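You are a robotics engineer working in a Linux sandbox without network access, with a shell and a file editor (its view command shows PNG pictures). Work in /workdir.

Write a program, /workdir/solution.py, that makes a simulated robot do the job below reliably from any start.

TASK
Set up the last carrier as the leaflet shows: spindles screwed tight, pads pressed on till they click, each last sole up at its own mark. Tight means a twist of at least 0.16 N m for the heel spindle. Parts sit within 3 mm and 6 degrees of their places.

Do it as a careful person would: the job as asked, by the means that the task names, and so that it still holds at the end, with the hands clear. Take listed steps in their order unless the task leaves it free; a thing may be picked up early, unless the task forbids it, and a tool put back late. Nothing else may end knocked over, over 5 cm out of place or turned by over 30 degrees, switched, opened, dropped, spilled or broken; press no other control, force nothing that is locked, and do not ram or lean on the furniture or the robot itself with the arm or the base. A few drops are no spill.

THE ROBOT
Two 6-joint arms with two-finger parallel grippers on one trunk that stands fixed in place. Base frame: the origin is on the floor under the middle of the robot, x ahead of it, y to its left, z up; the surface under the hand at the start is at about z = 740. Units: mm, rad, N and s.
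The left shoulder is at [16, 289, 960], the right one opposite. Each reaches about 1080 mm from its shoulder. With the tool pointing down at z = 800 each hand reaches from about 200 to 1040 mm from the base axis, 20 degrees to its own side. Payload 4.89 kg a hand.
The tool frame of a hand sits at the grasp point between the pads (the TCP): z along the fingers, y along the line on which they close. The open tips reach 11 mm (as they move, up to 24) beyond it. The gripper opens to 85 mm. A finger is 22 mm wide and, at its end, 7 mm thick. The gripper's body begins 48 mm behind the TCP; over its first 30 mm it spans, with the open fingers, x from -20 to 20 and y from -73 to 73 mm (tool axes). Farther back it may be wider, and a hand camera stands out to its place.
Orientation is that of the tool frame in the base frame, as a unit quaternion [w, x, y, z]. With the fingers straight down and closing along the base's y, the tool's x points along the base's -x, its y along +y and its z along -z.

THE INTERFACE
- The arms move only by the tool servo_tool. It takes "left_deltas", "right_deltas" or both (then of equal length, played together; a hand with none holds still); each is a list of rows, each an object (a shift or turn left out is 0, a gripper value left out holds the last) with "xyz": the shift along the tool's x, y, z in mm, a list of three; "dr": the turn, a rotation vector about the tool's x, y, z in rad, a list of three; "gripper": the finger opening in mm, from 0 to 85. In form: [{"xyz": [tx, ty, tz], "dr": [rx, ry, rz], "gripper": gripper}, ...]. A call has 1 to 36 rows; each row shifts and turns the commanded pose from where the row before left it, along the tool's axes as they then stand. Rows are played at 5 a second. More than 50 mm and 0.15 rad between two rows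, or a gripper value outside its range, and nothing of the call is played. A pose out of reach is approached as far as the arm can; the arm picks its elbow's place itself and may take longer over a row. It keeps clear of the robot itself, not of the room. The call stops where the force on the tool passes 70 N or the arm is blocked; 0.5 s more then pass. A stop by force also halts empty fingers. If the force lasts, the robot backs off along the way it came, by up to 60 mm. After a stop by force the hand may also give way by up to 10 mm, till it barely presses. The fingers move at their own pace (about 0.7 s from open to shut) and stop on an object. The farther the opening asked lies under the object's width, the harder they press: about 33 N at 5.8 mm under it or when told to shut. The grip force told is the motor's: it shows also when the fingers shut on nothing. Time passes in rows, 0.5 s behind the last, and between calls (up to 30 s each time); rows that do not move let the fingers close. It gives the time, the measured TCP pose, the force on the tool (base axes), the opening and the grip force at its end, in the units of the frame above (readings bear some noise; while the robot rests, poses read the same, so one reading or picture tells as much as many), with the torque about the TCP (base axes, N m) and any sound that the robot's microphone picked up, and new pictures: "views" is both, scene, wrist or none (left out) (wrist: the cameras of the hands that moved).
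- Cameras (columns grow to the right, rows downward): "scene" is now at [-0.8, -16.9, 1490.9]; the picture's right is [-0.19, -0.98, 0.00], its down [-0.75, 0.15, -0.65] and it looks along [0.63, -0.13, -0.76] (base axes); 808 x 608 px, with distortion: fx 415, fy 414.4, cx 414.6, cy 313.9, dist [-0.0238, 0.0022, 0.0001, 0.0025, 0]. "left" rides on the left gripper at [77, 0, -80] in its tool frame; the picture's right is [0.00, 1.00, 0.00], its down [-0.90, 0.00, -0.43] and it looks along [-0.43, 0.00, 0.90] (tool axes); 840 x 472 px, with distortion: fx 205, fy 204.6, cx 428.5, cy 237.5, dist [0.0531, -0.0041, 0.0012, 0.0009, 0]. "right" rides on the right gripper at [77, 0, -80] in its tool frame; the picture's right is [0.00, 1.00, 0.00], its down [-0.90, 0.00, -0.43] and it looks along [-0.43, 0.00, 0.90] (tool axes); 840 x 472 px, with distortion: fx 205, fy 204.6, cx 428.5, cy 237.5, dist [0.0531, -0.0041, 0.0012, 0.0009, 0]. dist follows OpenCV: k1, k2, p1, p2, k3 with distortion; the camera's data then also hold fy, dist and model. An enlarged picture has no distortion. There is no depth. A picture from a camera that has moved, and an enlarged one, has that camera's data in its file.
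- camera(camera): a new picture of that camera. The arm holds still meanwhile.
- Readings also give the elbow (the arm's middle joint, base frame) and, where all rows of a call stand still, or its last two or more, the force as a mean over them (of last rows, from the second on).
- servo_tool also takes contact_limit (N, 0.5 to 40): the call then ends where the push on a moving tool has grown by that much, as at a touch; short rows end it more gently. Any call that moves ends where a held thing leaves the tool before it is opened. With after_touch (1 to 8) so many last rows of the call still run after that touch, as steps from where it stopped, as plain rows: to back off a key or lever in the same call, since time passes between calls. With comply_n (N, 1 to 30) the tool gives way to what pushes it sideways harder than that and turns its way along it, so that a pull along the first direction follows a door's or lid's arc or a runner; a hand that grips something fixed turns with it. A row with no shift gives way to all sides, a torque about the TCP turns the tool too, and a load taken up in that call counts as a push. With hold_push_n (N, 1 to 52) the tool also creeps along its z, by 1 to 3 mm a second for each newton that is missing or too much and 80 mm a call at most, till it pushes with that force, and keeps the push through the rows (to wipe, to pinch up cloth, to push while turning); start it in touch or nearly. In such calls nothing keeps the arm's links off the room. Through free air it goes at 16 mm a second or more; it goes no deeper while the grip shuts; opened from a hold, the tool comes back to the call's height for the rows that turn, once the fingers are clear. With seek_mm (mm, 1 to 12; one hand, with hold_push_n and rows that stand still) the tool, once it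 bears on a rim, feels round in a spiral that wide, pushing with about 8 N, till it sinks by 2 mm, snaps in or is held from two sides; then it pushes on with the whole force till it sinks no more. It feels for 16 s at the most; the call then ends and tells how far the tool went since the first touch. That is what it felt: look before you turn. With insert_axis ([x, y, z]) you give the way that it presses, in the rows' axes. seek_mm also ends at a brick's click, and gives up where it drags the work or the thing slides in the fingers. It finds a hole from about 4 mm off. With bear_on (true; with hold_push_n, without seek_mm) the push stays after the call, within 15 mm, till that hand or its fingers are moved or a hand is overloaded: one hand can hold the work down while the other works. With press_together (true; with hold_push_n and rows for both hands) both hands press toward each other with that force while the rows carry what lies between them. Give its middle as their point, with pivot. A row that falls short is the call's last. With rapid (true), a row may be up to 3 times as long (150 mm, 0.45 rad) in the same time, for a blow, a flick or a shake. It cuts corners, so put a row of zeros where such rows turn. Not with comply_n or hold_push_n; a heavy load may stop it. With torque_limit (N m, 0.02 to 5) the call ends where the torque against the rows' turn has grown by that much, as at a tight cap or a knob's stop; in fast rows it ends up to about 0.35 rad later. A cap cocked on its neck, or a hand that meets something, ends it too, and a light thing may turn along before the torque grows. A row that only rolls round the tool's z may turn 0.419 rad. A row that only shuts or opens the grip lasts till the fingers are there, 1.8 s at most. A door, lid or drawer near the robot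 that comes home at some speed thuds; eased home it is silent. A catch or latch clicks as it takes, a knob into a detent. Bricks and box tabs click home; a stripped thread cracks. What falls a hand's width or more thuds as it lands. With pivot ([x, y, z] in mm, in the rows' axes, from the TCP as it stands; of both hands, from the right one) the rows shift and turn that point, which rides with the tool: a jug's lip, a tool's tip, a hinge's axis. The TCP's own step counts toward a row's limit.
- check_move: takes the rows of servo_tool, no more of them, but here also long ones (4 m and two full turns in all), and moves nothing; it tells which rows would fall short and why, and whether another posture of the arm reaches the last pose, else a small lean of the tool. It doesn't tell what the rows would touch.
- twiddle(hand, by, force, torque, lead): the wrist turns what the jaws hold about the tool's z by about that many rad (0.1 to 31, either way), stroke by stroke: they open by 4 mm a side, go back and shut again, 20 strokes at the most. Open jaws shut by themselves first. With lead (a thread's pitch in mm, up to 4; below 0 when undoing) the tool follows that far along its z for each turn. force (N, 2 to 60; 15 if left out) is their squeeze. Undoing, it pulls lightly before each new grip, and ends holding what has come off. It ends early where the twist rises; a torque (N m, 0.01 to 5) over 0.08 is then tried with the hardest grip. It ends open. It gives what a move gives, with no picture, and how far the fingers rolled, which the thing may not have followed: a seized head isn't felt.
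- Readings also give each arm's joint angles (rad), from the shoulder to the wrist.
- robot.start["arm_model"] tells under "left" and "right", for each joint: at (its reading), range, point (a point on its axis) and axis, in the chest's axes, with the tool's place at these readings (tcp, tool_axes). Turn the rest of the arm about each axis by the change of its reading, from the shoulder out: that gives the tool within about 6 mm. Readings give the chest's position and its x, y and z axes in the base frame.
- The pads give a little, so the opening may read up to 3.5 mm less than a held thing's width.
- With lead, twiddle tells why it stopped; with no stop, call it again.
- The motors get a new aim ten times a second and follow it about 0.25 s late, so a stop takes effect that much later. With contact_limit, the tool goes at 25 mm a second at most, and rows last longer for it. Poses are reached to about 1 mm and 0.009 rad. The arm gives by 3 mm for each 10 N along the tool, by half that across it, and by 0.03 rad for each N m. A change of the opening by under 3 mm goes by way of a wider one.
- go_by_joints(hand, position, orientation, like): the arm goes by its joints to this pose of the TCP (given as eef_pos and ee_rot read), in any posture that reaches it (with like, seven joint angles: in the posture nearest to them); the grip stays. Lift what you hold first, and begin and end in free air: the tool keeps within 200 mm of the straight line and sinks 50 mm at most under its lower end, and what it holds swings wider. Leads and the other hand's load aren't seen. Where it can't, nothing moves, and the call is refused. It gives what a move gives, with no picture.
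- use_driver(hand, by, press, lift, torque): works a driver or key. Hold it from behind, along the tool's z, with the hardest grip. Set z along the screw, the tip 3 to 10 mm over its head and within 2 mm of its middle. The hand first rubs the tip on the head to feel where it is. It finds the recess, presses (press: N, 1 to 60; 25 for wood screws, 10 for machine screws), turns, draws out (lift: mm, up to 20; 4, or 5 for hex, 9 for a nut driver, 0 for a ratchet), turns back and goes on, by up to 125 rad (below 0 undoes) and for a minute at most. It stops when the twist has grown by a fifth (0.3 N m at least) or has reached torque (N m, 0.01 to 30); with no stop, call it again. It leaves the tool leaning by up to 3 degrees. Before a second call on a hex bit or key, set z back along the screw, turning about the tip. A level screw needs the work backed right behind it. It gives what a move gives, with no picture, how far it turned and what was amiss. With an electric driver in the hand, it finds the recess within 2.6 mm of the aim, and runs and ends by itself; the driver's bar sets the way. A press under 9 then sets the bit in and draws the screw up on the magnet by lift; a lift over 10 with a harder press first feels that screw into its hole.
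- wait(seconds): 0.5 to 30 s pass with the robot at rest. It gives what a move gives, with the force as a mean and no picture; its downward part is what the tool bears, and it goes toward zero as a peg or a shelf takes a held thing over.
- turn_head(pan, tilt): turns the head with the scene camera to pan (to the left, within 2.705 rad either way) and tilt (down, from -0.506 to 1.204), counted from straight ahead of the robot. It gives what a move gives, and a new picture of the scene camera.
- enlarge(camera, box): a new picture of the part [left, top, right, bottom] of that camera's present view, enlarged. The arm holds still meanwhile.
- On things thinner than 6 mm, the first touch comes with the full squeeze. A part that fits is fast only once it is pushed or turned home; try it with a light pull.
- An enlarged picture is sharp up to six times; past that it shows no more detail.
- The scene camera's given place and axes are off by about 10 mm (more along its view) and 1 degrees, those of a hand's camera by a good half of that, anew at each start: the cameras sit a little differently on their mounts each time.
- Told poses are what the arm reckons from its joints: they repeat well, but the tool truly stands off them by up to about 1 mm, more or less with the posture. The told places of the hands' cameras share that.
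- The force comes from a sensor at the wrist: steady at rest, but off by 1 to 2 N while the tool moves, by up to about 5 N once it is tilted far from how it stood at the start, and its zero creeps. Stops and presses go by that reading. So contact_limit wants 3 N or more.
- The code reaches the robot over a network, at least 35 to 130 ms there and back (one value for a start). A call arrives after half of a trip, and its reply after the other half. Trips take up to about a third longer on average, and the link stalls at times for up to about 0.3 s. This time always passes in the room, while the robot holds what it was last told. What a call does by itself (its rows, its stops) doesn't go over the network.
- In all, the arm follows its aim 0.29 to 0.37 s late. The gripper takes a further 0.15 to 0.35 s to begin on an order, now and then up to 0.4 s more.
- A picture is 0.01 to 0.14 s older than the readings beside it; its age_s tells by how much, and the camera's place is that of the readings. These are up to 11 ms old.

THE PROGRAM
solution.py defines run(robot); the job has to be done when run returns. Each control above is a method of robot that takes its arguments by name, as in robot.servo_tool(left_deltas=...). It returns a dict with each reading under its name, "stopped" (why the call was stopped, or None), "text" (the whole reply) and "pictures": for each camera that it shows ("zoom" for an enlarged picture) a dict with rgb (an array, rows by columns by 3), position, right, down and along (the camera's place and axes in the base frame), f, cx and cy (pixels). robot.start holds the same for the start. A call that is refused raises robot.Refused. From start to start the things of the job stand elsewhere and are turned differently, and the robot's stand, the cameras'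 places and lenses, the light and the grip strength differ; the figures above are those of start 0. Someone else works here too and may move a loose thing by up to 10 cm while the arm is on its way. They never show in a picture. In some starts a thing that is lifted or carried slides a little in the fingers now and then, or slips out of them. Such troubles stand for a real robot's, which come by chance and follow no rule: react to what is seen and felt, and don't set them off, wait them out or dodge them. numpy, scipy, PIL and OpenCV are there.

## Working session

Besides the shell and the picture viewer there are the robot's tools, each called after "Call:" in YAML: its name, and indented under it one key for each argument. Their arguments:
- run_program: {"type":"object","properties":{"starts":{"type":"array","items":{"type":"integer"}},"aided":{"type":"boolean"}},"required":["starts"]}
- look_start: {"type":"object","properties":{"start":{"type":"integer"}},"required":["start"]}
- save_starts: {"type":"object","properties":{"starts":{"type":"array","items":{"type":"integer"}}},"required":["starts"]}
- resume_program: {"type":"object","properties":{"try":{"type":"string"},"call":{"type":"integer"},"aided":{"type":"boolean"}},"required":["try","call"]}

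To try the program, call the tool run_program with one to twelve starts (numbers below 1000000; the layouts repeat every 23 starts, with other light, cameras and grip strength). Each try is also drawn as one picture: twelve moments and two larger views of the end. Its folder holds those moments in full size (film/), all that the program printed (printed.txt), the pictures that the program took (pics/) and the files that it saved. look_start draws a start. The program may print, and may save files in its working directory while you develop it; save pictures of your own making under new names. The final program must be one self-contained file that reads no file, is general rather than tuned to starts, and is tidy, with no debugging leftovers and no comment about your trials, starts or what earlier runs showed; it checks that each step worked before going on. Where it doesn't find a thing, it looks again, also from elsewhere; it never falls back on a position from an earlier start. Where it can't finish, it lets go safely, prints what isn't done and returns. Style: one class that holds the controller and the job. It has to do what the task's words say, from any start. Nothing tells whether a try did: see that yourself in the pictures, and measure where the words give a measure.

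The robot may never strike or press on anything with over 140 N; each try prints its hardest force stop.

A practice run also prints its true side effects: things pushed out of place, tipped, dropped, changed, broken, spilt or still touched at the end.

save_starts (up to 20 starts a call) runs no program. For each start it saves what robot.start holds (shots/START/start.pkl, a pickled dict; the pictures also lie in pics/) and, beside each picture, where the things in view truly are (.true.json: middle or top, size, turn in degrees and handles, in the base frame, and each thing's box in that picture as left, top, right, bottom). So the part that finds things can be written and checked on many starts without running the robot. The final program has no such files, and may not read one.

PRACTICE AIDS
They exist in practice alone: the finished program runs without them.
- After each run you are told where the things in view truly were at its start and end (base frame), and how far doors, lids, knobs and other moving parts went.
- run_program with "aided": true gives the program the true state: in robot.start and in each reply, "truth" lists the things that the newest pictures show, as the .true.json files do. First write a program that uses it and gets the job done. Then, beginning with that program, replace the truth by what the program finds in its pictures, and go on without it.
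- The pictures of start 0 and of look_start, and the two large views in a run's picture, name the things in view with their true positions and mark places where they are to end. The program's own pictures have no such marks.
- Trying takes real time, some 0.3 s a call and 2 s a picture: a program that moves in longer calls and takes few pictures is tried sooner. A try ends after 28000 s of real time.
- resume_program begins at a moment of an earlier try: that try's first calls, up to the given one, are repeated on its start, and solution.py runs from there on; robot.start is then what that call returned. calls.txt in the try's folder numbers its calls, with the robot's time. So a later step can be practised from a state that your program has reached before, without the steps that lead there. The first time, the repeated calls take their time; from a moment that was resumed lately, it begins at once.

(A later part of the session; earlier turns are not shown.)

```bash
cd /workdir && ls && wc -l src/* && cat build.sh && cat src/p0_head* src/p1_motion*
```

```text
__pycache__
build.sh
dev
job.py
k0.py
layout.py
lg
mont.py
pics
runs
shots
solution.py
src
start0
   315 src/p0_head.py
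   292 src/p1_motion.py
   159 src/p2_vision.py
   119 src/p3_fit.py
   209 src/p4_survey.py
   489 src/p5_parts.py
   251 src/p6_lasts.py
    91 src/p7_job.py
     3 src/p9_end.py
  1928 total
#!/bin/bash
cd /workdir; cat src/p*.py > job.py
if [ -n "$1" ]; then cat job.py dev/wrap.py "$@" > solution.py; else cp job.py solution.py; fi
python3 -m py_compile solution.py && wc -l solution.py
"""Sets up the last carrier: spindles, posts, pads, lot tag and lasts, in the leaflet's order.

Lengths are in mm, angles in rad, poses are 4 x 4 matrices. The work frame is the plate as it
was first found: x along the row of marks, y from the spindles to the posts, z up from its top.
"""
import itertools
from functools import partial
from types import SimpleNamespace as Record

import cv2
import numpy as np
from scipy.interpolate import CubicSpline, PchipInterpolator
from scipy.optimize import least_squares
from scipy.spatial import KDTree
from scipy.spatial.distance import cdist
from scipy.spatial.transform import Rotation

EX, EY, UP = np.eye(3)
HANDS = ('left', 'right')
OTHER = {'left': 'right', 'right': 'left'}
SIDE = {'left': 1, 'right': -1}
STILL = {'xyz': [0, 0, 0]}

# The right arm; the left one is its mirror image.
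ARM_ROOT = np.array([60., -420., 960.])
UPPER_ARM, FOREARM, ARM_OFFSET, WRIST, HAND = 425., 392., 134., 100., 242.
TOOL_AT_ZERO = np.array([[-1., 0, 0], [0, 0, 1], [0, 1, 0]])
JOINT_LOW = np.array([-2.8, -1.5, 0.12, -1.05, 0.3, -3.0])
JOINT_HIGH = np.array([2.8, 1.8, 2.68, 4.6, 2.85, 3.0])
LINK_RADII = np.tile([95., 95., 85., 80., 80., 60.], 8)

# The carrier.
PLATE_LEVEL = 761.
PLATE_HALF = np.array([205., 107.5])
MAT, TABLE = -12., -21.
MAT_EDGES = np.array([[-470., -222.], [470., 130.]])
BENCH = np.array([[-520., -270.], [520., 170.]])
TABLE_TOP = np.array([[-560., -280.], [560., 280.]])
COLUMNS = (-156., -52., 52., 156.)
SPINDLE_ROW, POST_ROW, MARK_ROW = -52.5, 78.5, -90.
HOLES = np.array([[x, y, 0.] for y in (SPINDLE_ROW, POST_ROW) for x in COLUMNS])
SLOT, SLOT_TOP, SLOT_RIM = np.array([0., -99.7, 0.]), 16., 4.5
RACK_TOP, HOLDER_TOP = 8., 2.
LEAFLET = (220., 180., 260.)

# Colours as hue, its range and the least saturation.
TINTS = {'red': (3, 10, 0.42), 'orange': (19, 5, 0.55), 'yellow': (51, 11.5, 0.3), 'blue': (213, 16, 0.23)}

# The small parts. profile: (radius, height) over the seat; share: the least part of its picture that
# has its colour; stub: radius and length under the seat; depth: how far it goes in; stored: the
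# seat's height at the start; pinch: the height at which it is gripped, and how far beyond the TCP.
KINDS = {
    'spindle': Record(profile=[(12.3, 0), (14, 2), (14, 26), (12.3, 28), (5.4, 28), (5.4, 69), (3.7, 72)],
                      colour='yellow', share=0.12, stub=(5., 10.), depth=10., stored=RACK_TOP,
                      pinch=(16., 14.), width=28., opening=42.),
    'post': Record(profile=[(10, 0), (10, 63), (4, 63), (4, 69.5), (2.7, 71)],
                   colour=None, stub=(5., 11.), depth=11., stored=RACK_TOP, pinch=(36., 8.), width=20., opening=36.),
    'pad': Record(profile=[(15, 0), (15, 11.8), (10, 14.2), (4, 15.8)],
                  colour='red', share=0.7, stub=(15., 0.), depth=8., stored=MAT, pinch=(8., 18.), width=30., opening=44.),
    'tag': Record(profile=[(1, 0), (1, 34)], section=(20, 2), colour='orange', share=0.35,
                  stub=(1., 12.), depth=12., stored=HOLDER_TOP, pinch=(22., 12.), width=4., opening=22.),
    'hole': Record(profile=[(5.4, -0.1), (5.4, 0)], colour=None),
    'plate': Record(profile=[(1, -0.1), (1, 0)], section=PLATE_HALF, colour=None),
    'slot': Record(profile=[(1, 0), (1, SLOT_TOP)], section=(25, 7), colour=None)}
LEANS = (0, 0.12, -0.12, 0.25, -0.25, 0.4, -0.4, 0.55, -0.55, 0.7, -0.7, 0.85, -0.85, 1.)
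AROUND = np.arange(24) * np.pi / 12
PITCH = 1.5
UPRIGHT, RIGID = (3, 3, 0.01, 0.001, 0.001, 0.001), (0.1, 0.1, 0.1, 0.001, 0.001, 0.001)

# Sections of the larger right last, x from heel to toe and z from sole to thimble: x, z of sole
# and crest, y of sole and crest, and the half widths at the shares of the height in LAST_LEVELS.
LAST_LEVELS = np.array([0, .1, .28, .5, .72, .9, 1])
LAST_SECTIONS = np.array([
    [-114.5, -26.5, -14.4, -1.4, -1.8, 3.8, 5.2, 7.4, 6.3, 2.4, 1.0, 0.3],
    [-112.5, -35.9, -2.8, -1.7, -1.9, 7.5, 9.1, 11.5, 11.1, 8.0, 4.3, 0.3],
    [-107.5, -46.1, 15.4, -1.4, -1.9, 14.1, 17.0, 19.2, 17.8, 12.9, 7.0, 0.3],
    [-98.5, -48.1, 36.5, -0.5, -1.6, 21.7, 24.1, 23.0, 19.0, 14.0, 8.7, 4.7],
    [-84.5, -48.7, 44.9, -0.3, -1.7, 24.7, 27.4, 26.9, 20.7, 14.9, 11.4, 8.5],
    [-66.5, -46.9, 48.6, -0.1, -0.9, 25.8, 28.4, 28.4, 23.2, 16.7, 12.0, 9.6],
    [-48.5, -43.7, 50.2, 0.0, 0.6, 25.8, 28.4, 28.8, 24.2, 18.0, 13.2, 10.0],
    [-30.5, -41.3, 48.9, 0.1, 2.3, 26.3, 29.4, 29.5, 25.0, 18.5, 13.9, 9.8],
    [-12.5, -42.2, 35.8, 0.1, 3.6, 28.1, 31.6, 31.4, 27.6, 19.4, 13.1, 9.5],
    [5.5, -45.1, 16.1, 0.0, 4.3, 32.8, 35.7, 35.9, 31.4, 22.2, 15.2, 9.5],
    [23.5, -48.1, 1.9, -0.1, 4.1, 37.3, 39.5, 40.2, 36.1, 27.2, 18.8, 12.1],
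    [41.5, -46.1, -3.2, 0.4, 4.8, 38.6, 41.8, 41.3, 39.0, 32.1, 24.2, 15.8],
    [61.5, -37.1, -3.5, 2.3, 6.4, 37.0, 39.1, 39.0, 37.1, 33.1, 27.4, 20.6],
    [81.5, -24.7, -0.1, 4.5, 8.0, 33.3, 34.7, 34.8, 33.4, 31.2, 28.4, 23.5],
    [99.5, -13.5, 5.1, 6.5, 9.0, 29.4, 30.7, 30.5, 29.5, 27.9, 26.5, 23.7],
    [110.5, -4.3, 6.9, 7.9, 9.5, 27.2, 27.2, 26.7, 25.9, 24.8, 22.9, 20.8],
    [114.5, 0.2, 3.1, 8.5, 9.7, 19.9, 19.9, 19.9, 19.5, 18.8, 18.0, 17.4]])
LAST_SCALE = {'blue': np.ones(3), 'yellow': np.array([223 / 229, 84 / 85, 1])}
THIMBLE, HEEL = np.array([-71., 0.6, 49.]), np.array([-93., 0., -48.3])
BALANCE, LAST_SEAT, SOLE_OPENING, ASKEW = -15., 30., 76., 0.016
LYING_HEIGHT, LYING_PITCH, LYING_ROLL = 30.4, 0.112, 0.21
LAST_SPOTS = tuple(itertools.product((-380, -330, -290, 290, 330, 380), (-40, 10)))


def unit(v):
    return np.asarray(v, float) / np.linalg.norm(v)


def rot(v):
    return cv2.Rodrigues(np.array(v, float))[0]


def rotvec(R):
    return Rotation.from_matrix(R[:3, :3]).as_rotvec()


def pose(R=None, p=(0, 0, 0)):
    T = np.eye(4)
    T[:3, :3] = np.eye(3) if R is None else R
    T[:3, 3] = p
    return T


def twist(x):
    """The pose that shifts by x[:3] and turns by the rotation vector x[3:]."""
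    return pose(rot(x[3:6]), x[:3])


def inv(T):
    return pose(T[:3, :3].T, -T[:3, :3].T @ T[:3, 3])


def apply(T, points):
    return np.asarray(points, float) @ T[:3, :3].T + T[:3, 3]


def shifted(T, by):
    return pose(T[:3, :3], T[:3, 3] + by)


def heading(v):
    return np.arctan2(v[1], v[0])


def level(angle):
    return np.array([np.cos(angle), np.sin(angle), 0.])


def downward(p, yaw, lean=0.):
    """A tool pointing down whose camera looks toward yaw; lean tips the fingers that way."""
    return pose(rot(yaw * UP) @ rot((np.pi - lean) * EY), p)


def tilt(T):
    """The tool's angle from pointing straight down."""
    return np.arccos(np.clip(-T[2, 2], -1, 1))


def finger_reach(opening):
    """How far the finger tips stand beyond the TCP."""
    return min(24., np.sqrt(57 ** 2 - max(0, opening / 2 - 5) ** 2) - 32)


def hand_boxes(opening):
    """The hand as boxes (low corner, high corner) in the tool frame."""
    g, e = opening / 2, finger_reach(opening)
    finger = np.array([[[-11, g, e - 8], [11, g + 8, e]], [[-12, g, e - 38], [12, g + 15, e - 8]],
                       [[-20, g + 4, -48], [20, g + 36, e - 38]],
                       [[-20, g / 2 + 6, -48], [20, g + 6, e / 2 - 46]]])
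    body = [[[-20, -73, -78], [20, 73, -48]], [[-58, -45, -120], [40, 45, -74]],
            [[-50, -50, -300], [50, 50, -120]], [[38, -18, -112], [97, 18, -62]]]
    return np.concatenate([finger, np.sort(finger * [1, -1, 1], axis=1), body])


def corners(boxes):
    picks = np.array(list(itertools.product((0, 1), repeat=3)))
    return np.asarray(boxes, float)[:, picks, [0, 1, 2]].reshape(-1, 3)


def outside(points, low, high):
    """How far points lie beyond a rectangle in x or y; below 0 inside it."""
    points = np.asarray(points)[..., :2]
    return np.maximum(low - points, points - high).max(-1)


def cheapest(options):
    return min(options, key=lambda option: option[0], default=(np.inf, None, None, None))


def block(half_x, half_y, low, high, step=6.):
    """Points that fill an upright block."""
    spans = ((-half_x, half_x), (-half_y, half_y), (low, high))
    axes = [np.linspace(a, b, int((b - a) / step) + 2) for a, b in spans]
    return np.stack(np.meshgrid(*axes), -1).reshape(-1, 3)


def filled(boxes, step):
    return np.concatenate([block(*(high - low)[:2] / 2, low[2], high[2], step) + (low + high) * [0.5, 0.5, 0]
                           for low, high in boxes])


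def lathe(profile, section=None):
    """Rings of points on a turned part, or on a block with these half sizes."""
    if section is None:
        loop = np.array([level(angle)[:2] for angle in np.arange(48) * np.pi / 24])
    else:
        turns = np.array([[1, -1], [1, 1], [-1, 1], [-1, -1], [1, -1]]) * section
        loop = np.concatenate([np.linspace(a, b, int(np.abs(b - a).max() / 3) + 1, endpoint=False)
                               for a, b in zip(turns, turns[1:])])
    steps = [np.linspace(a, b, int(np.abs(np.subtract(b, a)).max() / 4) + 1, endpoint=False)
             for a, b in zip(profile, profile[1:])]
    return np.array([np.c_[r * loop, np.full(len(loop), z)] for r, z in np.vstack(steps + [profile[-1]])])


def last_rings(scale):
    """Rings of points on a last, from heel to toe."""
    count, levels = len(LAST_SECTIONS), len(LAST_LEVELS)
    along = np.linspace(0, count - 1, 4 * count - 3)
    x = PchipInterpolator(np.arange(count), LAST_SECTIONS[:, 0])(along)[:, None]
    table = CubicSpline(np.arange(count), LAST_SECTIONS[:, 1:], bc_type='natural')(along)
    spread = CubicSpline(np.arange(levels), np.eye(levels), bc_type='natural')(np.arange(2 * levels - 1) / 2)
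    share = spread @ LAST_LEVELS
    z = table[:, :1] + (table[:, 1:2] - table[:, :1]) * share
    y = table[:, 2:3] + (table[:, 3:4] - table[:, 2:3]) * share
    one, two = (np.stack([x + 0 * z, y + s * table[:, 4:] @ spread.T, z], -1) for s in (1, -1))
    crest = np.linspace(one[:, -1], two[:, -1], 5, axis=1)[:, 1:-1]
    sole = np.linspace(two[:, 0], one[:, 0], 10, axis=1)[:, 1:-1]
    return np.concatenate([one, crest, two[:, ::-1], sole], 1) * scale


def edges_of(rings):
    """The edges of the surface through the rings, each with the normals of its two faces."""
    caps = [np.broadcast_to(ring.mean(0), (1,) + ring.shape) for ring in (rings[0], rings[-1])]
    here = np.concatenate([caps[0], rings, caps[1]])
    ahead = np.roll(here, -1, 1)
    normals = np.cross(ahead[:-1] - here[1:], ahead[1:] - here[:-1])
    normals *= np.sign((normals * (here[1:] - rings.mean((0, 1)))).sum())
    normals /= np.linalg.norm(normals, axis=2, keepdims=True)
    around = here[1:-1], ahead[1:-1], normals[:-1], normals[1:], here[2:]
    along = here[:-1], here[1:], np.roll(normals, 1, 1), normals, ahead[1:]
    a, b, one, two, beyond = (np.concatenate([x, y]).reshape(-1, 3) for x, y in zip(around, along))
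    sharp = (one * two).sum(1) < np.where(np.maximum(one[:, 2], two[:, 2]) > 0.999, 0.9, 0.5)
    keep = ~sharp | ((one * (beyond - a)).sum(1) < 0)
    return Record(at=(a + b)[keep] / 2, run=(b - a)[keep], one=one[keep], two=two[keep], sharp=sharp[keep])


def new_part(kind, T, colour=None, foot=None):
    if kind == 'last':
        size = LAST_SCALE[colour] * [1, 1 if foot == 'R' else -1, 1]
        rings = last_rings(size)
        part = Record(colour=colour, share=0.45, foot=foot, thimble=THIMBLE * size,
                      stub=(0., 0.), depth=42., width=56., opening=85.)
    else:
        part = Record(**vars(KINDS[kind]))
        rings = lathe(part.profile, getattr(part, 'section', None))
    radius, length = getattr(part, 'stub', (0, 0))
    stub = [lathe([(radius, -length), (radius, 0)], getattr(part, 'section', None))] if length else []
    whole = np.concatenate([piece[:-1] if kind == 'tag' else piece for piece in stub] + [rings])
    vars(part).update(kind=kind, pose=T, rings=whole, edges=edges_of(rings), bare=edges_of(whole),
                      middle=(rings.min((0, 1)) + rings.max((0, 1))) / 2, placed=False, lost=False, source=None)
    return part


def skin(part, T):
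    return apply(T, part.rings.reshape(-1, 3))


def moved(part, T):
    """A copy of the part at another pose."""
    return Record(**{**vars(part), 'pose': T})


def fallen(part):
    return part.kind != 'last' and abs(part.pose[2, 2]) < 0.6


def lying(p, yaw, side):
    """A last on the mat with its toe toward yaw and its thimble to the left (1) or right (-1)."""
    R = rot(yaw * UP) @ rot(-LYING_PITCH * EY) @ rot(-side * (np.pi / 2 + LYING_ROLL) * EX)
    return pose(R, [p[0], p[1], MAT + LYING_HEIGHT])


def project(view, points):
    local = apply(inv(view.pose), points)
    return view.centre + view.f * local[..., :2] / np.maximum(local[..., 2:], 1.)


def on_plane(view, pixels, z):
    """Where the rays through these pixels meet the height z."""
    flat = (np.asarray(pixels, float) - view.centre) / view.f
    rays = np.concatenate([flat, np.ones_like(flat[..., :1])], -1) @ view.pose[:3, :3].T
    return view.pose[:3, 3] + rays * (z - view.pose[2, 3]) / np.minimum(rays[..., 2:], -1e-3)


def sample(image, pixels):
    """The image at a grid of pixels; NaN outside it."""
    pixels = np.clip(pixels, -10, 9999).astype(np.float32)
    return cv2.remap(image, pixels[..., 0], pixels[..., 1], cv2.INTER_LINEAR, borderValue=(np.nan,) * 3)


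def tint(rgb, colour):
    """How surely each pixel has that colour, from 0 to 1."""
    hue, spread, least = TINTS[colour]
    hsv = cv2.cvtColor(np.nan_to_num(rgb).astype(np.float32).reshape(-1, 1, 3), cv2.COLOR_RGB2HSV)
    h, s, v = np.moveaxis(hsv.reshape(rgb.shape), -1, 0)
    fits = np.minimum((spread - np.abs((h - hue + 180) % 360 - 180)) / 4, (s - least) / 0.12)
    return np.clip(np.minimum(fits, (v - 25) / 15) + 0.5, 0, 1)


def grid(low, high, step, z=0.):
    x, y = np.meshgrid(np.arange(low[0], high[0] + 1e-6, step), np.arange(low[1], high[1] + 1e-6, step))
    return np.stack([x, y, np.full_like(x, z, float)], -1)


def blobs(mask, least=1):
    """The connected parts of a mask, the largest first."""
    count, labels, stats, centres = cv2.connectedComponentsWithStats(mask.astype(np.uint8))
    found = [Record(index=i, labels=labels, area=stats[i, 4], box=stats[i, :4], centre=centres[i])
             for i in range(1, count) if stats[i, 4] >= least]
    return sorted(found, key=lambda blob: -blob.area)


class LastCarrierJob:
    """The controller of both arms and the job."""

    def __init__(self, robot):
        self.robot = robot
        self.state = dict(robot.start)
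        self.lenses = dict(robot.start['pictures'])
< truncated lines 353-358 >
...DS}
        self.plate = None
        self.parts = [new_part(kind, np.eye(4)) for kind in ('pad', 'spindle', 'post') * 4 + ('tag',)]
        self.parts += [new_part('last', np.eye(4), colour, 'R') for colour in LAST_SCALE for _ in 'LR']
        for part in self.parts:
            part.lost = True
        self.fixtures = []
        self.visited = []
        self.sounds = ''
        self.troubles = []
        self.mishaps = (RuntimeError, ValueError, robot.Refused)

    # ---------------------------------------------------------------- readings and kinematics

    def call(self, control, **arguments):
        reply = getattr(self.robot, control)(**arguments)
        self.state.update(reply)
        self.sounds += ''.join(reply['text'].split('heard')[1:])
        return reply

    def tcp(self, hand):
        w, x, y, z = self.state[hand + '_ee_rot']
        told = pose(Rotation.from_quat([x, y, z, w]).as_matrix(), self.state[hand + '_eef_pos'])
        return inv(self.frame[hand]) @ told

    def opening(self, hand):
        return self.state[hand + '_opening']

    def root(self, hand):
        return apply(inv(self.frame[hand]), ARM_ROOT * [1, -SIDE[hand], 1])

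    def joints(self, hand, T, margin=0.):
        """The joint angles of a tool pose, or None unless they are within range by the margin."""
        mirror = np.diag([1., -SIDE[hand], 1, 1])
        T = mirror @ self.frame[hand] @ T @ mirror
        x, y, z = T[:3, 3] - HAND * T[:3, 2] - ARM_ROOT
        radius = max(np.hypot(x, y), ARM_OFFSET)
        swing = np.arctan2(y, x) - np.arcsin(ARM_OFFSET / radius)
        R = rot(-swing * UP) @ T[:3, :3] @ TOOL_AT_ZERO.T
        pitch = np.arctan2(-R[0, 1], -R[2, 1])
        out, rise = np.sqrt(radius ** 2 - ARM_OFFSET ** 2) - WRIST * np.cos(pitch), z + WRIST * np.sin(pitch)
        bend = np.clip((out ** 2 + rise ** 2 - UPPER_ARM ** 2 - FOREARM ** 2) / (2 * UPPER_ARM * FOREARM), -1, 1)
        elbow = np.arccos(bend)
        shoulder = np.arctan2(out, rise) - np.arctan2(FOREARM * np.sin(elbow), UPPER_ARM + FOREARM * bend)
        q = np.array([swing, shoulder, elbow, (shoulder + elbow - pitch + 1.3) % (2 * np.pi) - 1.3,
                      np.arccos(np.clip(R[1, 1], -1, 1)), np.arctan2(-R[1, 0], R[1, 2])])
        room = min((q - JOINT_LOW).min(), (JOINT_HIGH - q).min(), (radius - ARM_OFFSET - 30) / 100)
        return q if room > margin else None

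    def arm(self, hand, q):
        """The tool pose at these joint angles, and the arm as a chain of points."""
        pitch, swing = q[1] + q[2] - q[3], rot(q[0] * UP)
        R = swing @ rot(pitch * EY) @ rot(-q[4] * EX) @ rot(q[5] * EY) @ TOOL_AT_ZERO
        elbow = UPPER_ARM * rot(q[1] * EY)[:, 2]
        wrist = elbow + FOREARM * rot((q[1] + q[2]) * EY)[:, 2]
        aside = ARM_OFFSET * EY
        chain = np.array([aside, elbow + aside, elbow, wrist, wrist + aside,
                          wrist + aside + WRIST * rot(pitch * EY)[:, 0]]) @ swing.T + ARM_ROOT
        mirror = np.diag([1., -SIDE[hand], 1, 1])
        into = inv(self.frame[hand]) @ mirror
        tool = into @ pose(R, chain[-1] + HAND * R[:, 2]) @ mirror
        chain = np.vstack([apply(into, chain), apply(tool, -110 * UP)])
        return tool, np.linspace(chain[:-1], chain[1:], 8).reshape(-1, 3)

    def links(self, hand, T):
        return self.arm(hand, self.joints(hand, T, -np.inf))[1]

    def reachable(self, hand, *poses, margin=0.02):
        return all(self.joints(hand, T, margin) is not None for T in poses)

    # ---------------------------------------------------------------- clearance

    def holder(self, part):
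        return next((hand for hand in HANDS if self.load[hand] is part), None)

    def resting(self, *without):
        """The parts that are known to be on the bench."""
        return [part for part in self.parts
                if not (part.lost or self.holder(part) or any(part is other for other in without))]

    def floor(self, points):
        """The height of the plate, the mat or the table under the points."""
        on_plate = outside(apply(inv(self.plate), points), -PLATE_HALF, PLATE_HALF) < 2
        return np.where(on_plate, 0, np.where(outside(points, *MAT_EDGES) < 2, MAT, TABLE))

    def obstacles(self, *without):
        """Points on everything known to stand on the bench."""
        if self.plate is None:
            return np.zeros((0, 3))
        loose = [skin(part, part.pose)[::3] for part in self.resting(*without)]
        rim = block(*PLATE_HALF, 0, 0, 10)
        rim = rim[(np.abs(rim[:, :2]) > PLATE_HALF - 1).any(1)]
        slot = block(25, 7, 0, SLOT_TOP) + SLOT
        leaflet = block(LEAFLET[0], 0, 0, LEAFLET[2], 18)
        leaflet[:, 1] = LEAFLET[1] + 0.3 * leaflet[:, 2]
        return np.concatenate(loose + self.fixtures + [apply(self.plate, rim), apply(self.plate, slot), leaflet])

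    def clearance(self, poses, boxes, points):
        """The least distance between boxes that ride with the tool and the points; 30 at the most."""
        least, tips = 30., corners(boxes)
        for T in poses:
            hull = apply(T, tips)
            near = points[((points > hull.min(0) - least) & (points < hull.max(0) + least)).all(1)]
            if len(near):
                local = apply(inv(T), near)[:, None]
                beyond = np.maximum(boxes[:, 0] - local, local - boxes[:, 1])
                gaps = np.linalg.norm(beyond.clip(0), axis=2) + beyond.max(2).clip(None, 0)
                least = min(least, gaps.min())
        return least

    def headroom(self, T, boxes):
        """How far the boxes' lowest corner is above the floor."""
        hull = apply(T, corners(boxes))
        return (hull[:, 2] - self.floor(hull)).min()

    def arm_room(self, hand, poses, points):
        """The least room between the arm's links and the bench with the things on it; 30 at the most."""
        chain = np.concatenate([self.links(hand, T)[LINK_RADII > 60] for T in poses])
        low = chain[(chain[:, 2] < 230) & (outside(chain, *BENCH) < 300)]
        return min(cdist(low, points).min(initial=100), low[:, 2].min(initial=100) - TABLE) - 70

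    def arms_apart(self, hand, poses):
        """The least room between this arm at these poses and the other, with their hands and loads."""
        def body(side, T, shape):
            return np.vstack([self.links(side, T), apply(T, shape)]), np.r_[LINK_RADII, np.full(len(shape), 18)]

        own, other = (filled(self.swept_boxes(side, self.opening(side)), 40) for side in (hand, OTHER[hand]))
        beside, reach = body(OTHER[hand], self.tcp(OTHER[hand]), other)
        return min((cdist(points, beside) - radii[:, None] - reach).min()
                   for points, radii in (body(hand, T, own) for T in poses))

    def swept_boxes(self, hand, opening):
        boxes = hand_boxes(opening)
        if self.load[hand] is None:
            return boxes
        pieces = np.array_split(apply(self.load[hand].in_hand, self.load[hand].rings), 4)
        return np.concatenate([boxes, [[piece.min((0, 1)), piece.max((0, 1))] for piece in pieces]])

    # ---------------------------------------------------------------- motion

    def servo(self, hand, rows, **limits):
        """Plays rows, as many calls as it takes, up to the first stop."""
        for first in range(0, len(rows), 36):
            reply = self.call('servo_tool', **{hand + '_deltas': rows[first:first + 36]}, **limits)
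            if reply['stopped']:
                break
        return reply

    @staticmethod
    def rows(poses, step, turn):
        """Rows along straight lines through the poses."""
        rows = []
        for A, B in zip(poses, poses[1:]):
            shift, spin = B[:3, 3] - A[:3, 3], rotvec(inv(A) @ B)
            count = max(1, int(np.ceil(max(np.linalg.norm(shift) / step, np.linalg.norm(spin) / turn))))
            for i in range(count):
                axes = A[:3, :3] @ rot(spin * i / count)
                rows.append({'xyz': (shift @ axes / count).tolist(), 'dr': (spin / count).tolist()})
        return rows

    def move(self, hand, *poses, step=45., turn=0.14, grip=None):
        """Goes through free air along straight lines, and comes to rest."""
        rows = self.rows((self.tcp(hand),) + poses, step, turn) + [STILL, STILL]
        if grip is not None:
            rows[0]['gripper'] = grip
        reply = self.servo(hand, rows)
        if reply['stopped']:
            raise RuntimeError(f'the {hand} arm was stopped: {reply["stopped"]}')
        if np.linalg.norm(self.tcp(hand)[:3, 3] - poses[-1][:3, 3]) > 12:
            raise RuntimeError(f'the {hand} arm did not get to its goal')

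    def feel(self, hand, goal, force, step=5.):
        """Goes straight toward the goal and tells whether a touch ended the way."""
        reply = self.servo(hand, self.rows((self.tcp(hand), goal), step, 0.05), contact_limit=force)
        if reply['stopped'] and 'as much as was asked' not in reply['stopped']:
            raise RuntimeError(f'the {hand} arm was stopped: {reply["stopped"]}')
        return bool(reply['stopped'])

    def force(self, hand):
        """The force on the resting tool."""
        return self.servo(hand, [STILL] * 3)[hand + '_contact_force'] @ self.frame[hand][:3, :3]

    def fingers(self, hand, opening):
        self.servo(hand, [{'gripper': float(np.clip(opening, 0, 85))}, STILL])
        return self.opening(hand)

    def raised(self, hand, T, height, inward=0):
        """The pose lifted to that height, drawn toward the shoulder as far as the reach needs."""
        T = shifted(T, max(0, height - T[2, 3]) * UP)
        toward = unit((self.root(hand) - T[:3, 3]) * [1, 1, 0])
        poses = (shifted(T, pull * toward) for pull in range(inward, inward + 200, 10))
        return next((T for T in poses if self.reachable(hand, T, margin=0)), None)

    def swing(self, hand, A, B, step, turn):
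        """Poses on the way from A to B along which every joint turns evenly."""
        start, end = self.joints(hand, A, -np.inf), self.joints(hand, B, -np.inf)
        dense = [self.arm(hand, q)[0] for q in np.linspace(start, end, 81)]
        cost = np.cumsum([0] + [max(np.linalg.norm(b[:3, 3] - a[:3, 3]) / step,
                                    np.linalg.norm(rotvec(inv(a) @ b)) / turn) + 1e-6
                                for a, b in zip(dense, dense[1:])])
        shares = np.interp(np.linspace(0, cost[-1], int(cost[-1] * 1.05) + 2), cost, np.linspace(0, 1, 81))
        return dense, [self.arm(hand, start + (end - start) * share)[0] for share in shares[1:]]

    def travel(self, hand, goal, grip=None, step=45., turn=0.14):
        """Takes the hand to a pose in free air, as directly as the bench and the other arm allow."""
        if not self.reachable(hand, goal, margin=-0.05):
            raise RuntimeError(f'the {hand} arm cannot reach its goal')
        start, points, alone = self.tcp(hand), self.obstacles(), self.parked(OTHER[hand])
        boxes = self.swept_boxes(hand, max(self.opening(hand), grip or 0))
        measures = [] if self.plate is None else [
            lambda poses: min(self.headroom(T, boxes) for T in poses),
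            lambda poses: self.clearance(poses, boxes, points),
            lambda poses: self.arm_room(hand, poses[::3], points) + 10]
        ends = [shifted(T, rise * UP) for T in (start, goal) for rise in range(0, 120, 10)]
        needs = [(measure, min(15, measure(ends) - 1.5)) for measure in measures]
        if not alone:
            needs.append((lambda poses: self.arms_apart(hand, poses[::3]),
                          min(0, self.arms_apart(hand, [start, goal]) - 5)))
        pulls, ways = (0,) if alone else (0, 120, 240), []
        for lift, first, second in sorted(itertools.product(range(0, 400, 25), pulls, pulls), key=sum):
            height = min(start[2, 3], goal[2, 3]) + lift
            A, B = self.raised(hand, start, height, first), self.raised(hand, goal, height, second)
            if A is None or B is None:
                continue
            dense, way = self.swing(hand, A, B, step, turn)
            for T, end in ((A, start), (B, goal)):
                dense += [shifted(end, share * (T - end)[:3, 3]) for share in np.linspace(0, 1, 18)]
            if all(measure(dense) >= least for measure, least in needs):
                up, down = ([] if np.allclose(T, end, atol=0.5) else [T] for T, end in ((A, start), (goal, B)))
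                ways.append(up + way + down)
                if self.feasible(hand, ways[-1]):
                    ways = ways[-1:]
                    break
                if len(ways) == 20:
                    break
        if not ways:
            raise RuntimeError(f'no free way for the {hand} arm')
        self.move(hand, *ways[0], step=step, turn=turn, grip=grip)

    def feasible(self, hand, poses):
        """Whether the robot finds the way through the poses within its reach and clear of its own body."""
        poses = poses[::-1 - (len(poses) - 1) // 36][::-1]
        rows = self.rows([self.tcp(hand)] + poses, np.inf, np.inf)
        try:
            return 'fall short' not in self.robot.check_move(**{hand + '_deltas': rows})['text']
        except self.robot.Refused:
            return False

    def rise(self, hand, by, step=30.):
        """Lifts the hand straight up, as far as that or its reach."""
        T = self.tcp(hand)
        heights = [height for height in np.linspace(0, by, 9) if self.reachable(hand, shifted(T, height * UP), margin=-0.05)]
        self.move(hand, shifted(T, max(heights, default=0) * UP), step=step)

    def strain(self, hand, *poses, other=None):
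        """How awkward these poses are for the arm; infinite if out of reach or too near the other arm."""
        joints = [self.joints(hand, T, 0.04) for T in poses]
        if any(q is None for q in joints):
            return np.inf
        beside = self.links(OTHER[hand], self.parking_pose(OTHER[hand]) if other is None else other)
        if (cdist(self.links(hand, poses[0]), beside) < LINK_RADII + LINK_RADII[:, None]).any():
            return np.inf
        margin = np.minimum(joints - JOINT_LOW, JOINT_HIGH - joints).min()
        return max(0, 0.35 - margin) + 0.01 * np.abs(joints[0] - self.joints(hand, self.tcp(hand), -np.inf)).sum()

    def parking_pose(self, hand):
        """A pose out to the arm's own side, away from the bench."""
        for swing in SIDE[hand] * np.arange(0.5, 2.3, 0.25):
            spot = ARM_ROOT * [1, -SIDE[hand], 1] + (370 if self.plate is None else 470) * level(swing) + 160 * UP
            T = inv(self.frame[hand]) @ downward(spot, swing)
            if self.plate is None or outside(T[:3, 3], *BENCH) > 150 and T[1, 3] < BENCH[1, 1] + 30:
                break
        return T

    def parked(self, hand):
        return np.linalg.norm((self.tcp(hand) - self.parking_pose(hand))[:3, 3]) < 10

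    def park(self, hand):
        if not self.parked(hand):
            self.travel(hand, self.parking_pose(hand))
```

```bash
cd /workdir && cat src/p2_vision* src/p3_fit*
```

```text
    # ---------------------------------------------------------------- pictures

    @staticmethod
    def told_pose(picture):
        u, _, v = np.linalg.svd(np.array([picture['right'], picture['down'], picture['along']]).T)
        return pose(u @ v, picture['position'])

    def camera_pose(self, camera):
        if camera == 'scene':
            return inv(self.frame[camera]) @ self.told_pose(self.lenses[camera]) @ self.mount_error[camera]
        return self.tcp(camera) @ self.mount[camera] @ self.mount_error[camera]

    def look(self, camera, point=None, span=None):
        """An enlarged picture that spans so many mm around the point, or the whole view."""
        lens = self.lenses[camera]
        size = np.array(lens['rgb'].shape[1::-1], float)
        middle, half = size / 2, size / 2 - 1
        if point is not None:
            local = apply(inv(self.camera_pose(camera)), point)
            local[2] = max(local[2], 0.4 * np.linalg.norm(local))
            flat = local[:2] / local[2]
            bulge = 1 + lens['dist'][0] * (flat @ flat) + lens['dist'][1] * (flat @ flat) ** 2
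            half = half * np.clip(lens['f'] * span / local[2] / size[0], 1 / 6, 1)
            middle = np.clip(lens['f'] * flat * bulge + [lens['cx'], lens['cy']], half, size - half)
        box = [int(round(edge)) for edge in np.r_[middle - half, middle + half]]
        picture = self.call('enlarge', camera=camera, box=box)['pictures']['zoom']
        view = Record(camera=camera, told=self.told_pose(picture), f=picture['f'], raw=picture['rgb'],
                      centre=np.array([picture['cx'], picture['cy']]),
                      hands={hand: (self.frame[hand] @ self.tcp(hand), self.opening(hand)) for hand in HANDS})
        return self.develop(view)

    def develop(self, view):
        """Gives a view its pose and its colours by the camera's present calibration."""
        view.pose = inv(self.frame[view.camera]) @ view.told @ self.mount_error[view.camera]
        view.screens = [(inv(view.pose) @ inv(self.frame[view.camera]) @ T, hand_boxes(opening))
                        for T, opening in view.hands.values()]
        view.rgb = cv2.GaussianBlur(view.raw.astype(np.float32), (0, 0), 0.7) * self.gains[view.camera]
        return view

    # ---------------------------------------------------------------- the plate

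    @staticmethod
    def dark_spots(view, low, high, step):
        """Round dark spots of about a hole's size on the plate's level."""
        ground = grid(low, high, step)
        grey = sample(view.rgb.max(2), project(view, ground))
        unseen = cv2.dilate(np.isnan(grey).astype(np.uint8), np.ones((5, 5))) > 0
        grey = np.nan_to_num(grey)
        around = cv2.morphologyEx(grey, cv2.MORPH_CLOSE, np.ones((int(20 / step) | 1,) * 2, np.uint8))
        spots = []
        for blob in blobs(grey < 0.72 * around, 35 / step ** 2):
            x, y, w, h = blob.box
            if max(w, h) * step < 19 and blob.area > 0.6 * w * h and not unseen[y:y + h, x:x + w].any():
                spots.append([*(low[:2] + blob.centre * step), 0])
        return np.array(spots).reshape(-1, 3)

    def find_holes(self, view):
        """Matches the plate's pattern of holes; gives the plate's pose and (hole, pixel) pairs."""
        height, width = view.rgb.shape[:2]
        seen = on_plane(view, grid((0, 0), (width, height), 20)[..., :2].reshape(-1, 2), 0)
        low, high = (np.clip(end, view.pose[:3, 3] - 1200, view.pose[:3, 3] + 1200)
                     for end in (seen.min(0), seen.max(0)))
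        spots = self.dark_spots(view, low, high, 1.)
        found, pattern = spots @ [1, 1j, 0], HOLES @ [1, 1j, 0]
        marks = (np.array(COLUMNS)[:, None] + [-21, 0, 21] + 1j * (MARK_ROW + np.array([0, 11.5, 0]))).ravel()
        best = None
        for (a, b), first in itertools.product(itertools.permutations(found, 2), (0, 1, 2, 4, 5, 6)):
            factor = (b - a) / (pattern[first + 1] - pattern[first])
            if not 0.85 < abs(factor) < 1.15:
                continue
            gaps = np.abs((a + factor * (pattern - pattern[first]))[:, None] - found)
            hits = np.flatnonzero(gaps.min(1) < 7)
            if len(hits) < 5:
                continue
            nearest = gaps.argmin(1)[hits]
            factor, origin = np.polyfit(pattern[hits], found[nearest], 1)
            at = origin + factor * np.r_[marks, SLOT @ [1, 1j, 0] + np.array([-8, 0, 8])]
            colour = sample(view.rgb, project(view, np.c_[at.real, at.imag, 0 * at.real])[None])[0]
            bright = colour.max(1) + 1
            vivid = np.ptp(colour[:-3], axis=1) > 0.35 * bright[:-3]
            if vivid.sum() < 4 or np.median(bright[-3:]) > 0.55 * np.median(bright[:-3][vivid]):
                continue
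            score = len(hits) + vivid.sum() / 2 - np.abs(origin + factor * pattern[hits] - found[nearest]).mean()
            if best is None or score > best.score:
                eye = view.pose[:3, 3]
                centre = eye + ([origin.real, origin.imag, 0] - eye) / abs(factor)
                best = Record(score=score, plate=pose(rot(np.angle(factor) * UP), centre),
                              pairs=list(zip(HOLES[hits], project(view, spots[nearest]))))
        return best

    def plate_views(self):
        """Views in which to look for the plate, the cheapest first."""
        pan, tilt = self.state['head pan, tilt']
        for hand in HANDS:
            self.move(hand, shifted(self.tcp(hand), max(10, 360 - self.tcp(hand)[2, 3]) * UP))
            self.park(hand)
        for turn in (0, 0.5, -0.5, 1.1, -1.1):
            if turn:
                self.lenses['scene'] = self.call('turn_head', pan=pan + turn, tilt=tilt)['pictures']['scene']
            eye = self.camera_pose('scene')
            yield self.look('scene', apply(eye, 1000 * UP), 1300)
            if not turn:
                yield from (self.look(hand) for hand in HANDS)

    def find_plate(self):
        match = next(filter(None, map(self.find_holes, self.plate_views())), None)
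        if match is None:
            raise RuntimeError('the carrier plate was not found')
        self.frame = {name: frame @ match.plate for name, frame in self.frame.items()}
        self.plate = np.eye(4)

    def calibrate(self, hand):
        """Fits this hand's camera mount and its arm's reckoning of the plate to views of the holes."""
        self.park(OTHER[hand])
        toward = -self.root(hand) * [1, 1, 0]
        distance, ahead = np.linalg.norm(toward), heading(toward)
        spot = -unit(toward) * max(40, distance - 780)
        sights, views = [], []
        for height, yaw, lean in ((230, 1.3, 0), (230, 0, 0.4), (230, -1.3, 0), (230, -2.6, -0.3),
                                  (300, -0.7, 0), (300, 0, 0), (300, 0.7, -0.2), (280, 2.4, 0.2)):
            T = downward(spot + height * UP, ahead + yaw, lean)
            if len(views) == 4 or not self.reachable(hand, T):
                continue
            self.travel(hand, T)
            view = self.look(hand, 10 * EY, 800)
            match = self.find_holes(view)
            if match and np.linalg.norm(match.plate[:2, 3]) < 50:
                views.append(view)
                sights += [(view, hole, pixel) for hole, pixel in match.pairs]
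        if len(views) < 3:
            raise RuntimeError(f'the {hand} camera does not see the plate')

        def plate_of(x):
            return pose(rot(x[9] * UP), x[6:9])

        def misfit(x):
            errors = [project(Record(pose=view.pose @ twist(x), f=view.f, centre=view.centre),
                              apply(plate_of(x), hole)) - pixel for view, hole, pixel in sights]
            height = self.frame[hand][2, 3] + x[8] - PLATE_LEVEL
            return np.r_[np.ravel(errors), x[:3] / 30, x[3:6] * 15, height / 3]

        x = least_squares(misfit, np.zeros(10), loss='soft_l1', f_scale=0.5).x
        if np.percentile(np.abs(misfit(x)), 85) > 1:
            raise RuntimeError(f'the {hand} views of the plate do not agree')
        self.frame[hand] = self.frame[hand] @ plate_of(x)
        self.mount_error[hand] = twist(x)
        self.balance(hand, views)
        self.park(hand)
        return [self.develop(view) for view in views]

    def balance(self, camera, views):
        """Takes the camera's colour cast from the bare metal of the plate."""
        metal = grid((-190, -35), (190, 60), 10)
        colours = np.concatenate([sample(view.raw.astype(np.float32), project(self.develop(view), metal))
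                                  for view in views]).reshape(-1, 3)
        colours = colours[(colours.max(1) < 245) & (colours.min(1) > 50)]
        if len(colours) > 50:
            self.gains[camera] = np.median(colours.mean(1, keepdims=True) / colours, 0).astype(np.float32)


    # ---------------------------------------------------------------- matching parts to pictures

    @staticmethod
    def in_sight(view, points):
        """Which points lie within the view and behind neither hand."""
        pixels, local = project(view, points), apply(inv(view.pose), points)
        free = (local[:, 2] > 20) & (pixels > 3).all(1) & (pixels < np.array(view.rgb.shape[1::-1]) - 4).all(1)
        for tool, boxes in view.screens:
            start, eye = apply(inv(tool), local)[:, None, None], inv(tool)[:3, 3]
            shares = (boxes[:8] + [[-0.5], [0.5]] - start) / (eye - start + 1e-9)
            free &= ~(shares.min(2).max(2).clip(0) < shares.max(2).min(2).clip(None, 1)).any(1)
        return free

    def contour(self, part, T, view):
        """The part's edges as the view shows them: points, directions across them and lengths."""
        edges = part.bare if T[2, 2] < 0.9 else part.edges
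        ray = apply(inv(T), view.pose[:3, 3]) - edges.at
        one, two = ((ray * normal).sum(1) > 0 for normal in (edges.one, edges.two))
        keep = (one != two) | (one & edges.sharp & (part.kind != 'last'))
        ray = ray[keep] / np.linalg.norm(ray[keep], axis=1, keepdims=True)
        outward, run = (edges.one + edges.two)[keep], edges.run[keep]
        across = np.where(edges.sharp[keep, None], np.cross(run, ray), np.cross(np.cross(ray, outward), ray))
        across *= np.sign((across * outward).sum(1, keepdims=True))
        across /= np.linalg.norm(across, axis=1, keepdims=True) + 1e-9
        return Record(at=apply(T, edges.at[keep]), across=across @ T[:3, :3].T, outer=(one != two)[keep],
                      length=np.abs((run * np.cross(across, ray)).sum(1)))

    def contrast(self, part, edge, inner, outer):
        """How much the colours on the two sides of each edge point look like the part's edge."""
        step = np.linalg.norm(inner - outer, axis=-1) / (np.linalg.norm(inner + outer, axis=-1) / 2 + 30)
        if part.kind in ('pad', 'last'):
            within, beyond = tint(inner, part.colour), tint(outer, part.colour)
            step *= np.where(edge.outer[:, None], (within - beyond).clip(0), within * beyond)
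        return np.nan_to_num(step)

    def fit(self, part, views, slack, reach=6., axes=None):
        """Draws the part onto its edges in the views and gives the share of them that is seen.

        slack tells how far it may shift along and turn about the axes, reach how far to search.
        """
        pivot = pose(p=apply(part.pose, part.middle)) if axes is None else axes
        start, x, stiffness = inv(pivot) @ part.pose, np.zeros(6), np.diag(1 / np.square(slack))
        for span in np.geomspace(reach, 1.2, 9):
            normal, pull, seen, total = stiffness.copy(), -stiffness @ x, 0., 1e-6
            for view in views:
                edge = self.contour(part, part.pose, view)
                length = edge.length * self.in_sight(view, edge.at)
                pixel = np.linalg.norm(pivot[:3, 3] - view.pose[:3, 3]) / view.f
                offsets, gap = np.linspace(-1, 1, 25) * (span + pixel), max(0.6, 1.3 * pixel, span / 6)
                sides = [sample(view.rgb, project(view, edge.at[:, None] + (offsets + side)[:, None]
                                                  * edge.across[:, None])) for side in (-gap, gap)]
                strength = self.contrast(part, edge, *sides)
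                peak = (strength * np.exp(-0.5 * (offsets / offsets[-1]) ** 2)).argmax(1)
                top = strength[np.arange(len(peak)), peak]
                ridge = (strength - 0.7 * top[:, None]).clip(1e-9) * (np.abs(offsets - offsets[peak, None]) <= gap)
                miss = (ridge * offsets).sum(1) / ridge.sum(1)
                found = length * np.minimum(top / 0.1, 1) ** 2 * (peak % 24 > 0)
                weight = found / (1 + (2.5 * miss / offsets[-1]) ** 2) ** 2 / (0.3 + pixel) ** 2 / 5
                across = edge.across @ pivot[:3, :3]
                slopes = np.c_[across, np.cross(apply(inv(pivot), edge.at) - x[:3], across)]
                normal += slopes.T @ (slopes * weight[:, None])
                pull += slopes.T @ (weight * miss)
                seen += found[np.abs(miss) < 0.5 + pixel].sum()
                total += max(length.sum(), 0.4 * edge.length.sum())
            x += np.linalg.solve(normal, pull)
            part.pose = pivot @ twist(x) @ start
        return seen / total

    def has_colour(self, part, view):
        if not part.colour:
            return True
        hull = cv2.convexHull(project(view, apply(part.pose, part.edges.at)).astype(np.int32))
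        inside = cv2.fillConvexPoly(np.zeros(view.rgb.shape[:2], np.uint8), hull, 1) > 0
        return inside.any() and tint(view.rgb[inside], part.colour).mean() > part.share

    def scan(self, part, view, rests, step):
        """Poses, the likeliest first, at which the view may show the part in one of its ways of resting."""
        hits, tile = [], 20 * step
        shifts = grid((-tile / 2,) * 2, (tile / 2 - step,) * 2, step).reshape(-1, 3)
        near = cv2.blur(tint(view.rgb, part.colour), (25, 25)) if part.colour else None
        for spot in grid(*TABLE_TOP + tile / 2, tile).reshape(-1, 3):
            around = spot + shifts + apply(rests[0], part.middle)[2] * UP
            visible = self.in_sight(view, around)
            if part.colour:
                visible &= sample(near, project(view, around)[None])[0] > part.share / 3
            for rest in rests if visible.any() else ():
                T = shifted(rest, spot - apply(rest, part.middle) * [1, 1, 0])
                edge = self.contour(part, T, view)
                picks = np.searchsorted(np.cumsum(edge.length), np.linspace(0, edge.length.sum(), 50)[1:-1])
                edge = Record(**{name: values[picks] for name, values in vars(edge).items()})
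                points = edge.at[:, None] + shifts[visible]
                weight = self.in_sight(view, edge.at + shifts[visible].mean(0)) / len(picks)

                def score(direction):
                    sides = (sample(view.rgb, project(view, points + side * direction[:, None]))
                             for side in (-0.8 * step, 0.8 * step))
                    return weight @ np.minimum(self.contrast(part, edge, *sides) / 0.2, 1)

                scores = score(edge.across) - score(np.cross(edge.across, unit(view.pose[:3, 3] - T[:3, 3])))
                hits += [(scores[i], shifted(T, shifts[visible][i])) for i in np.flatnonzero(scores > 0.2)]
        return [T for _, T in sorted(hits, key=lambda hit: -hit[0])]

    @staticmethod
    def ink(views, points):
        """How much of its outline's rectangle the letter in a patch of points fills; an R beats an L."""
        shares = []
        for view in views:
            grey = sample(view.rgb.max(2), project(view, points))
            if np.isnan(grey).any():
                continue
            for blob in blobs(grey < np.percentile(grey, (2, 70)).mean(), 60):
                x, y, w, h = blob.box
                sides = cv2.minAreaRect(np.argwhere(blob.labels == blob.index).astype(np.float32))[1]
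                if (min(x, y) > 0 and x + w < grey.shape[1] and y + h < grey.shape[0]
                        and 21 < max(sides) < 55 and min(sides) > 0.42 * max(sides)):
                    shares.append(blob.area / (sides[0] + 1) / (sides[1] + 1))
                    break
        return np.median(shares) if shares else None
```

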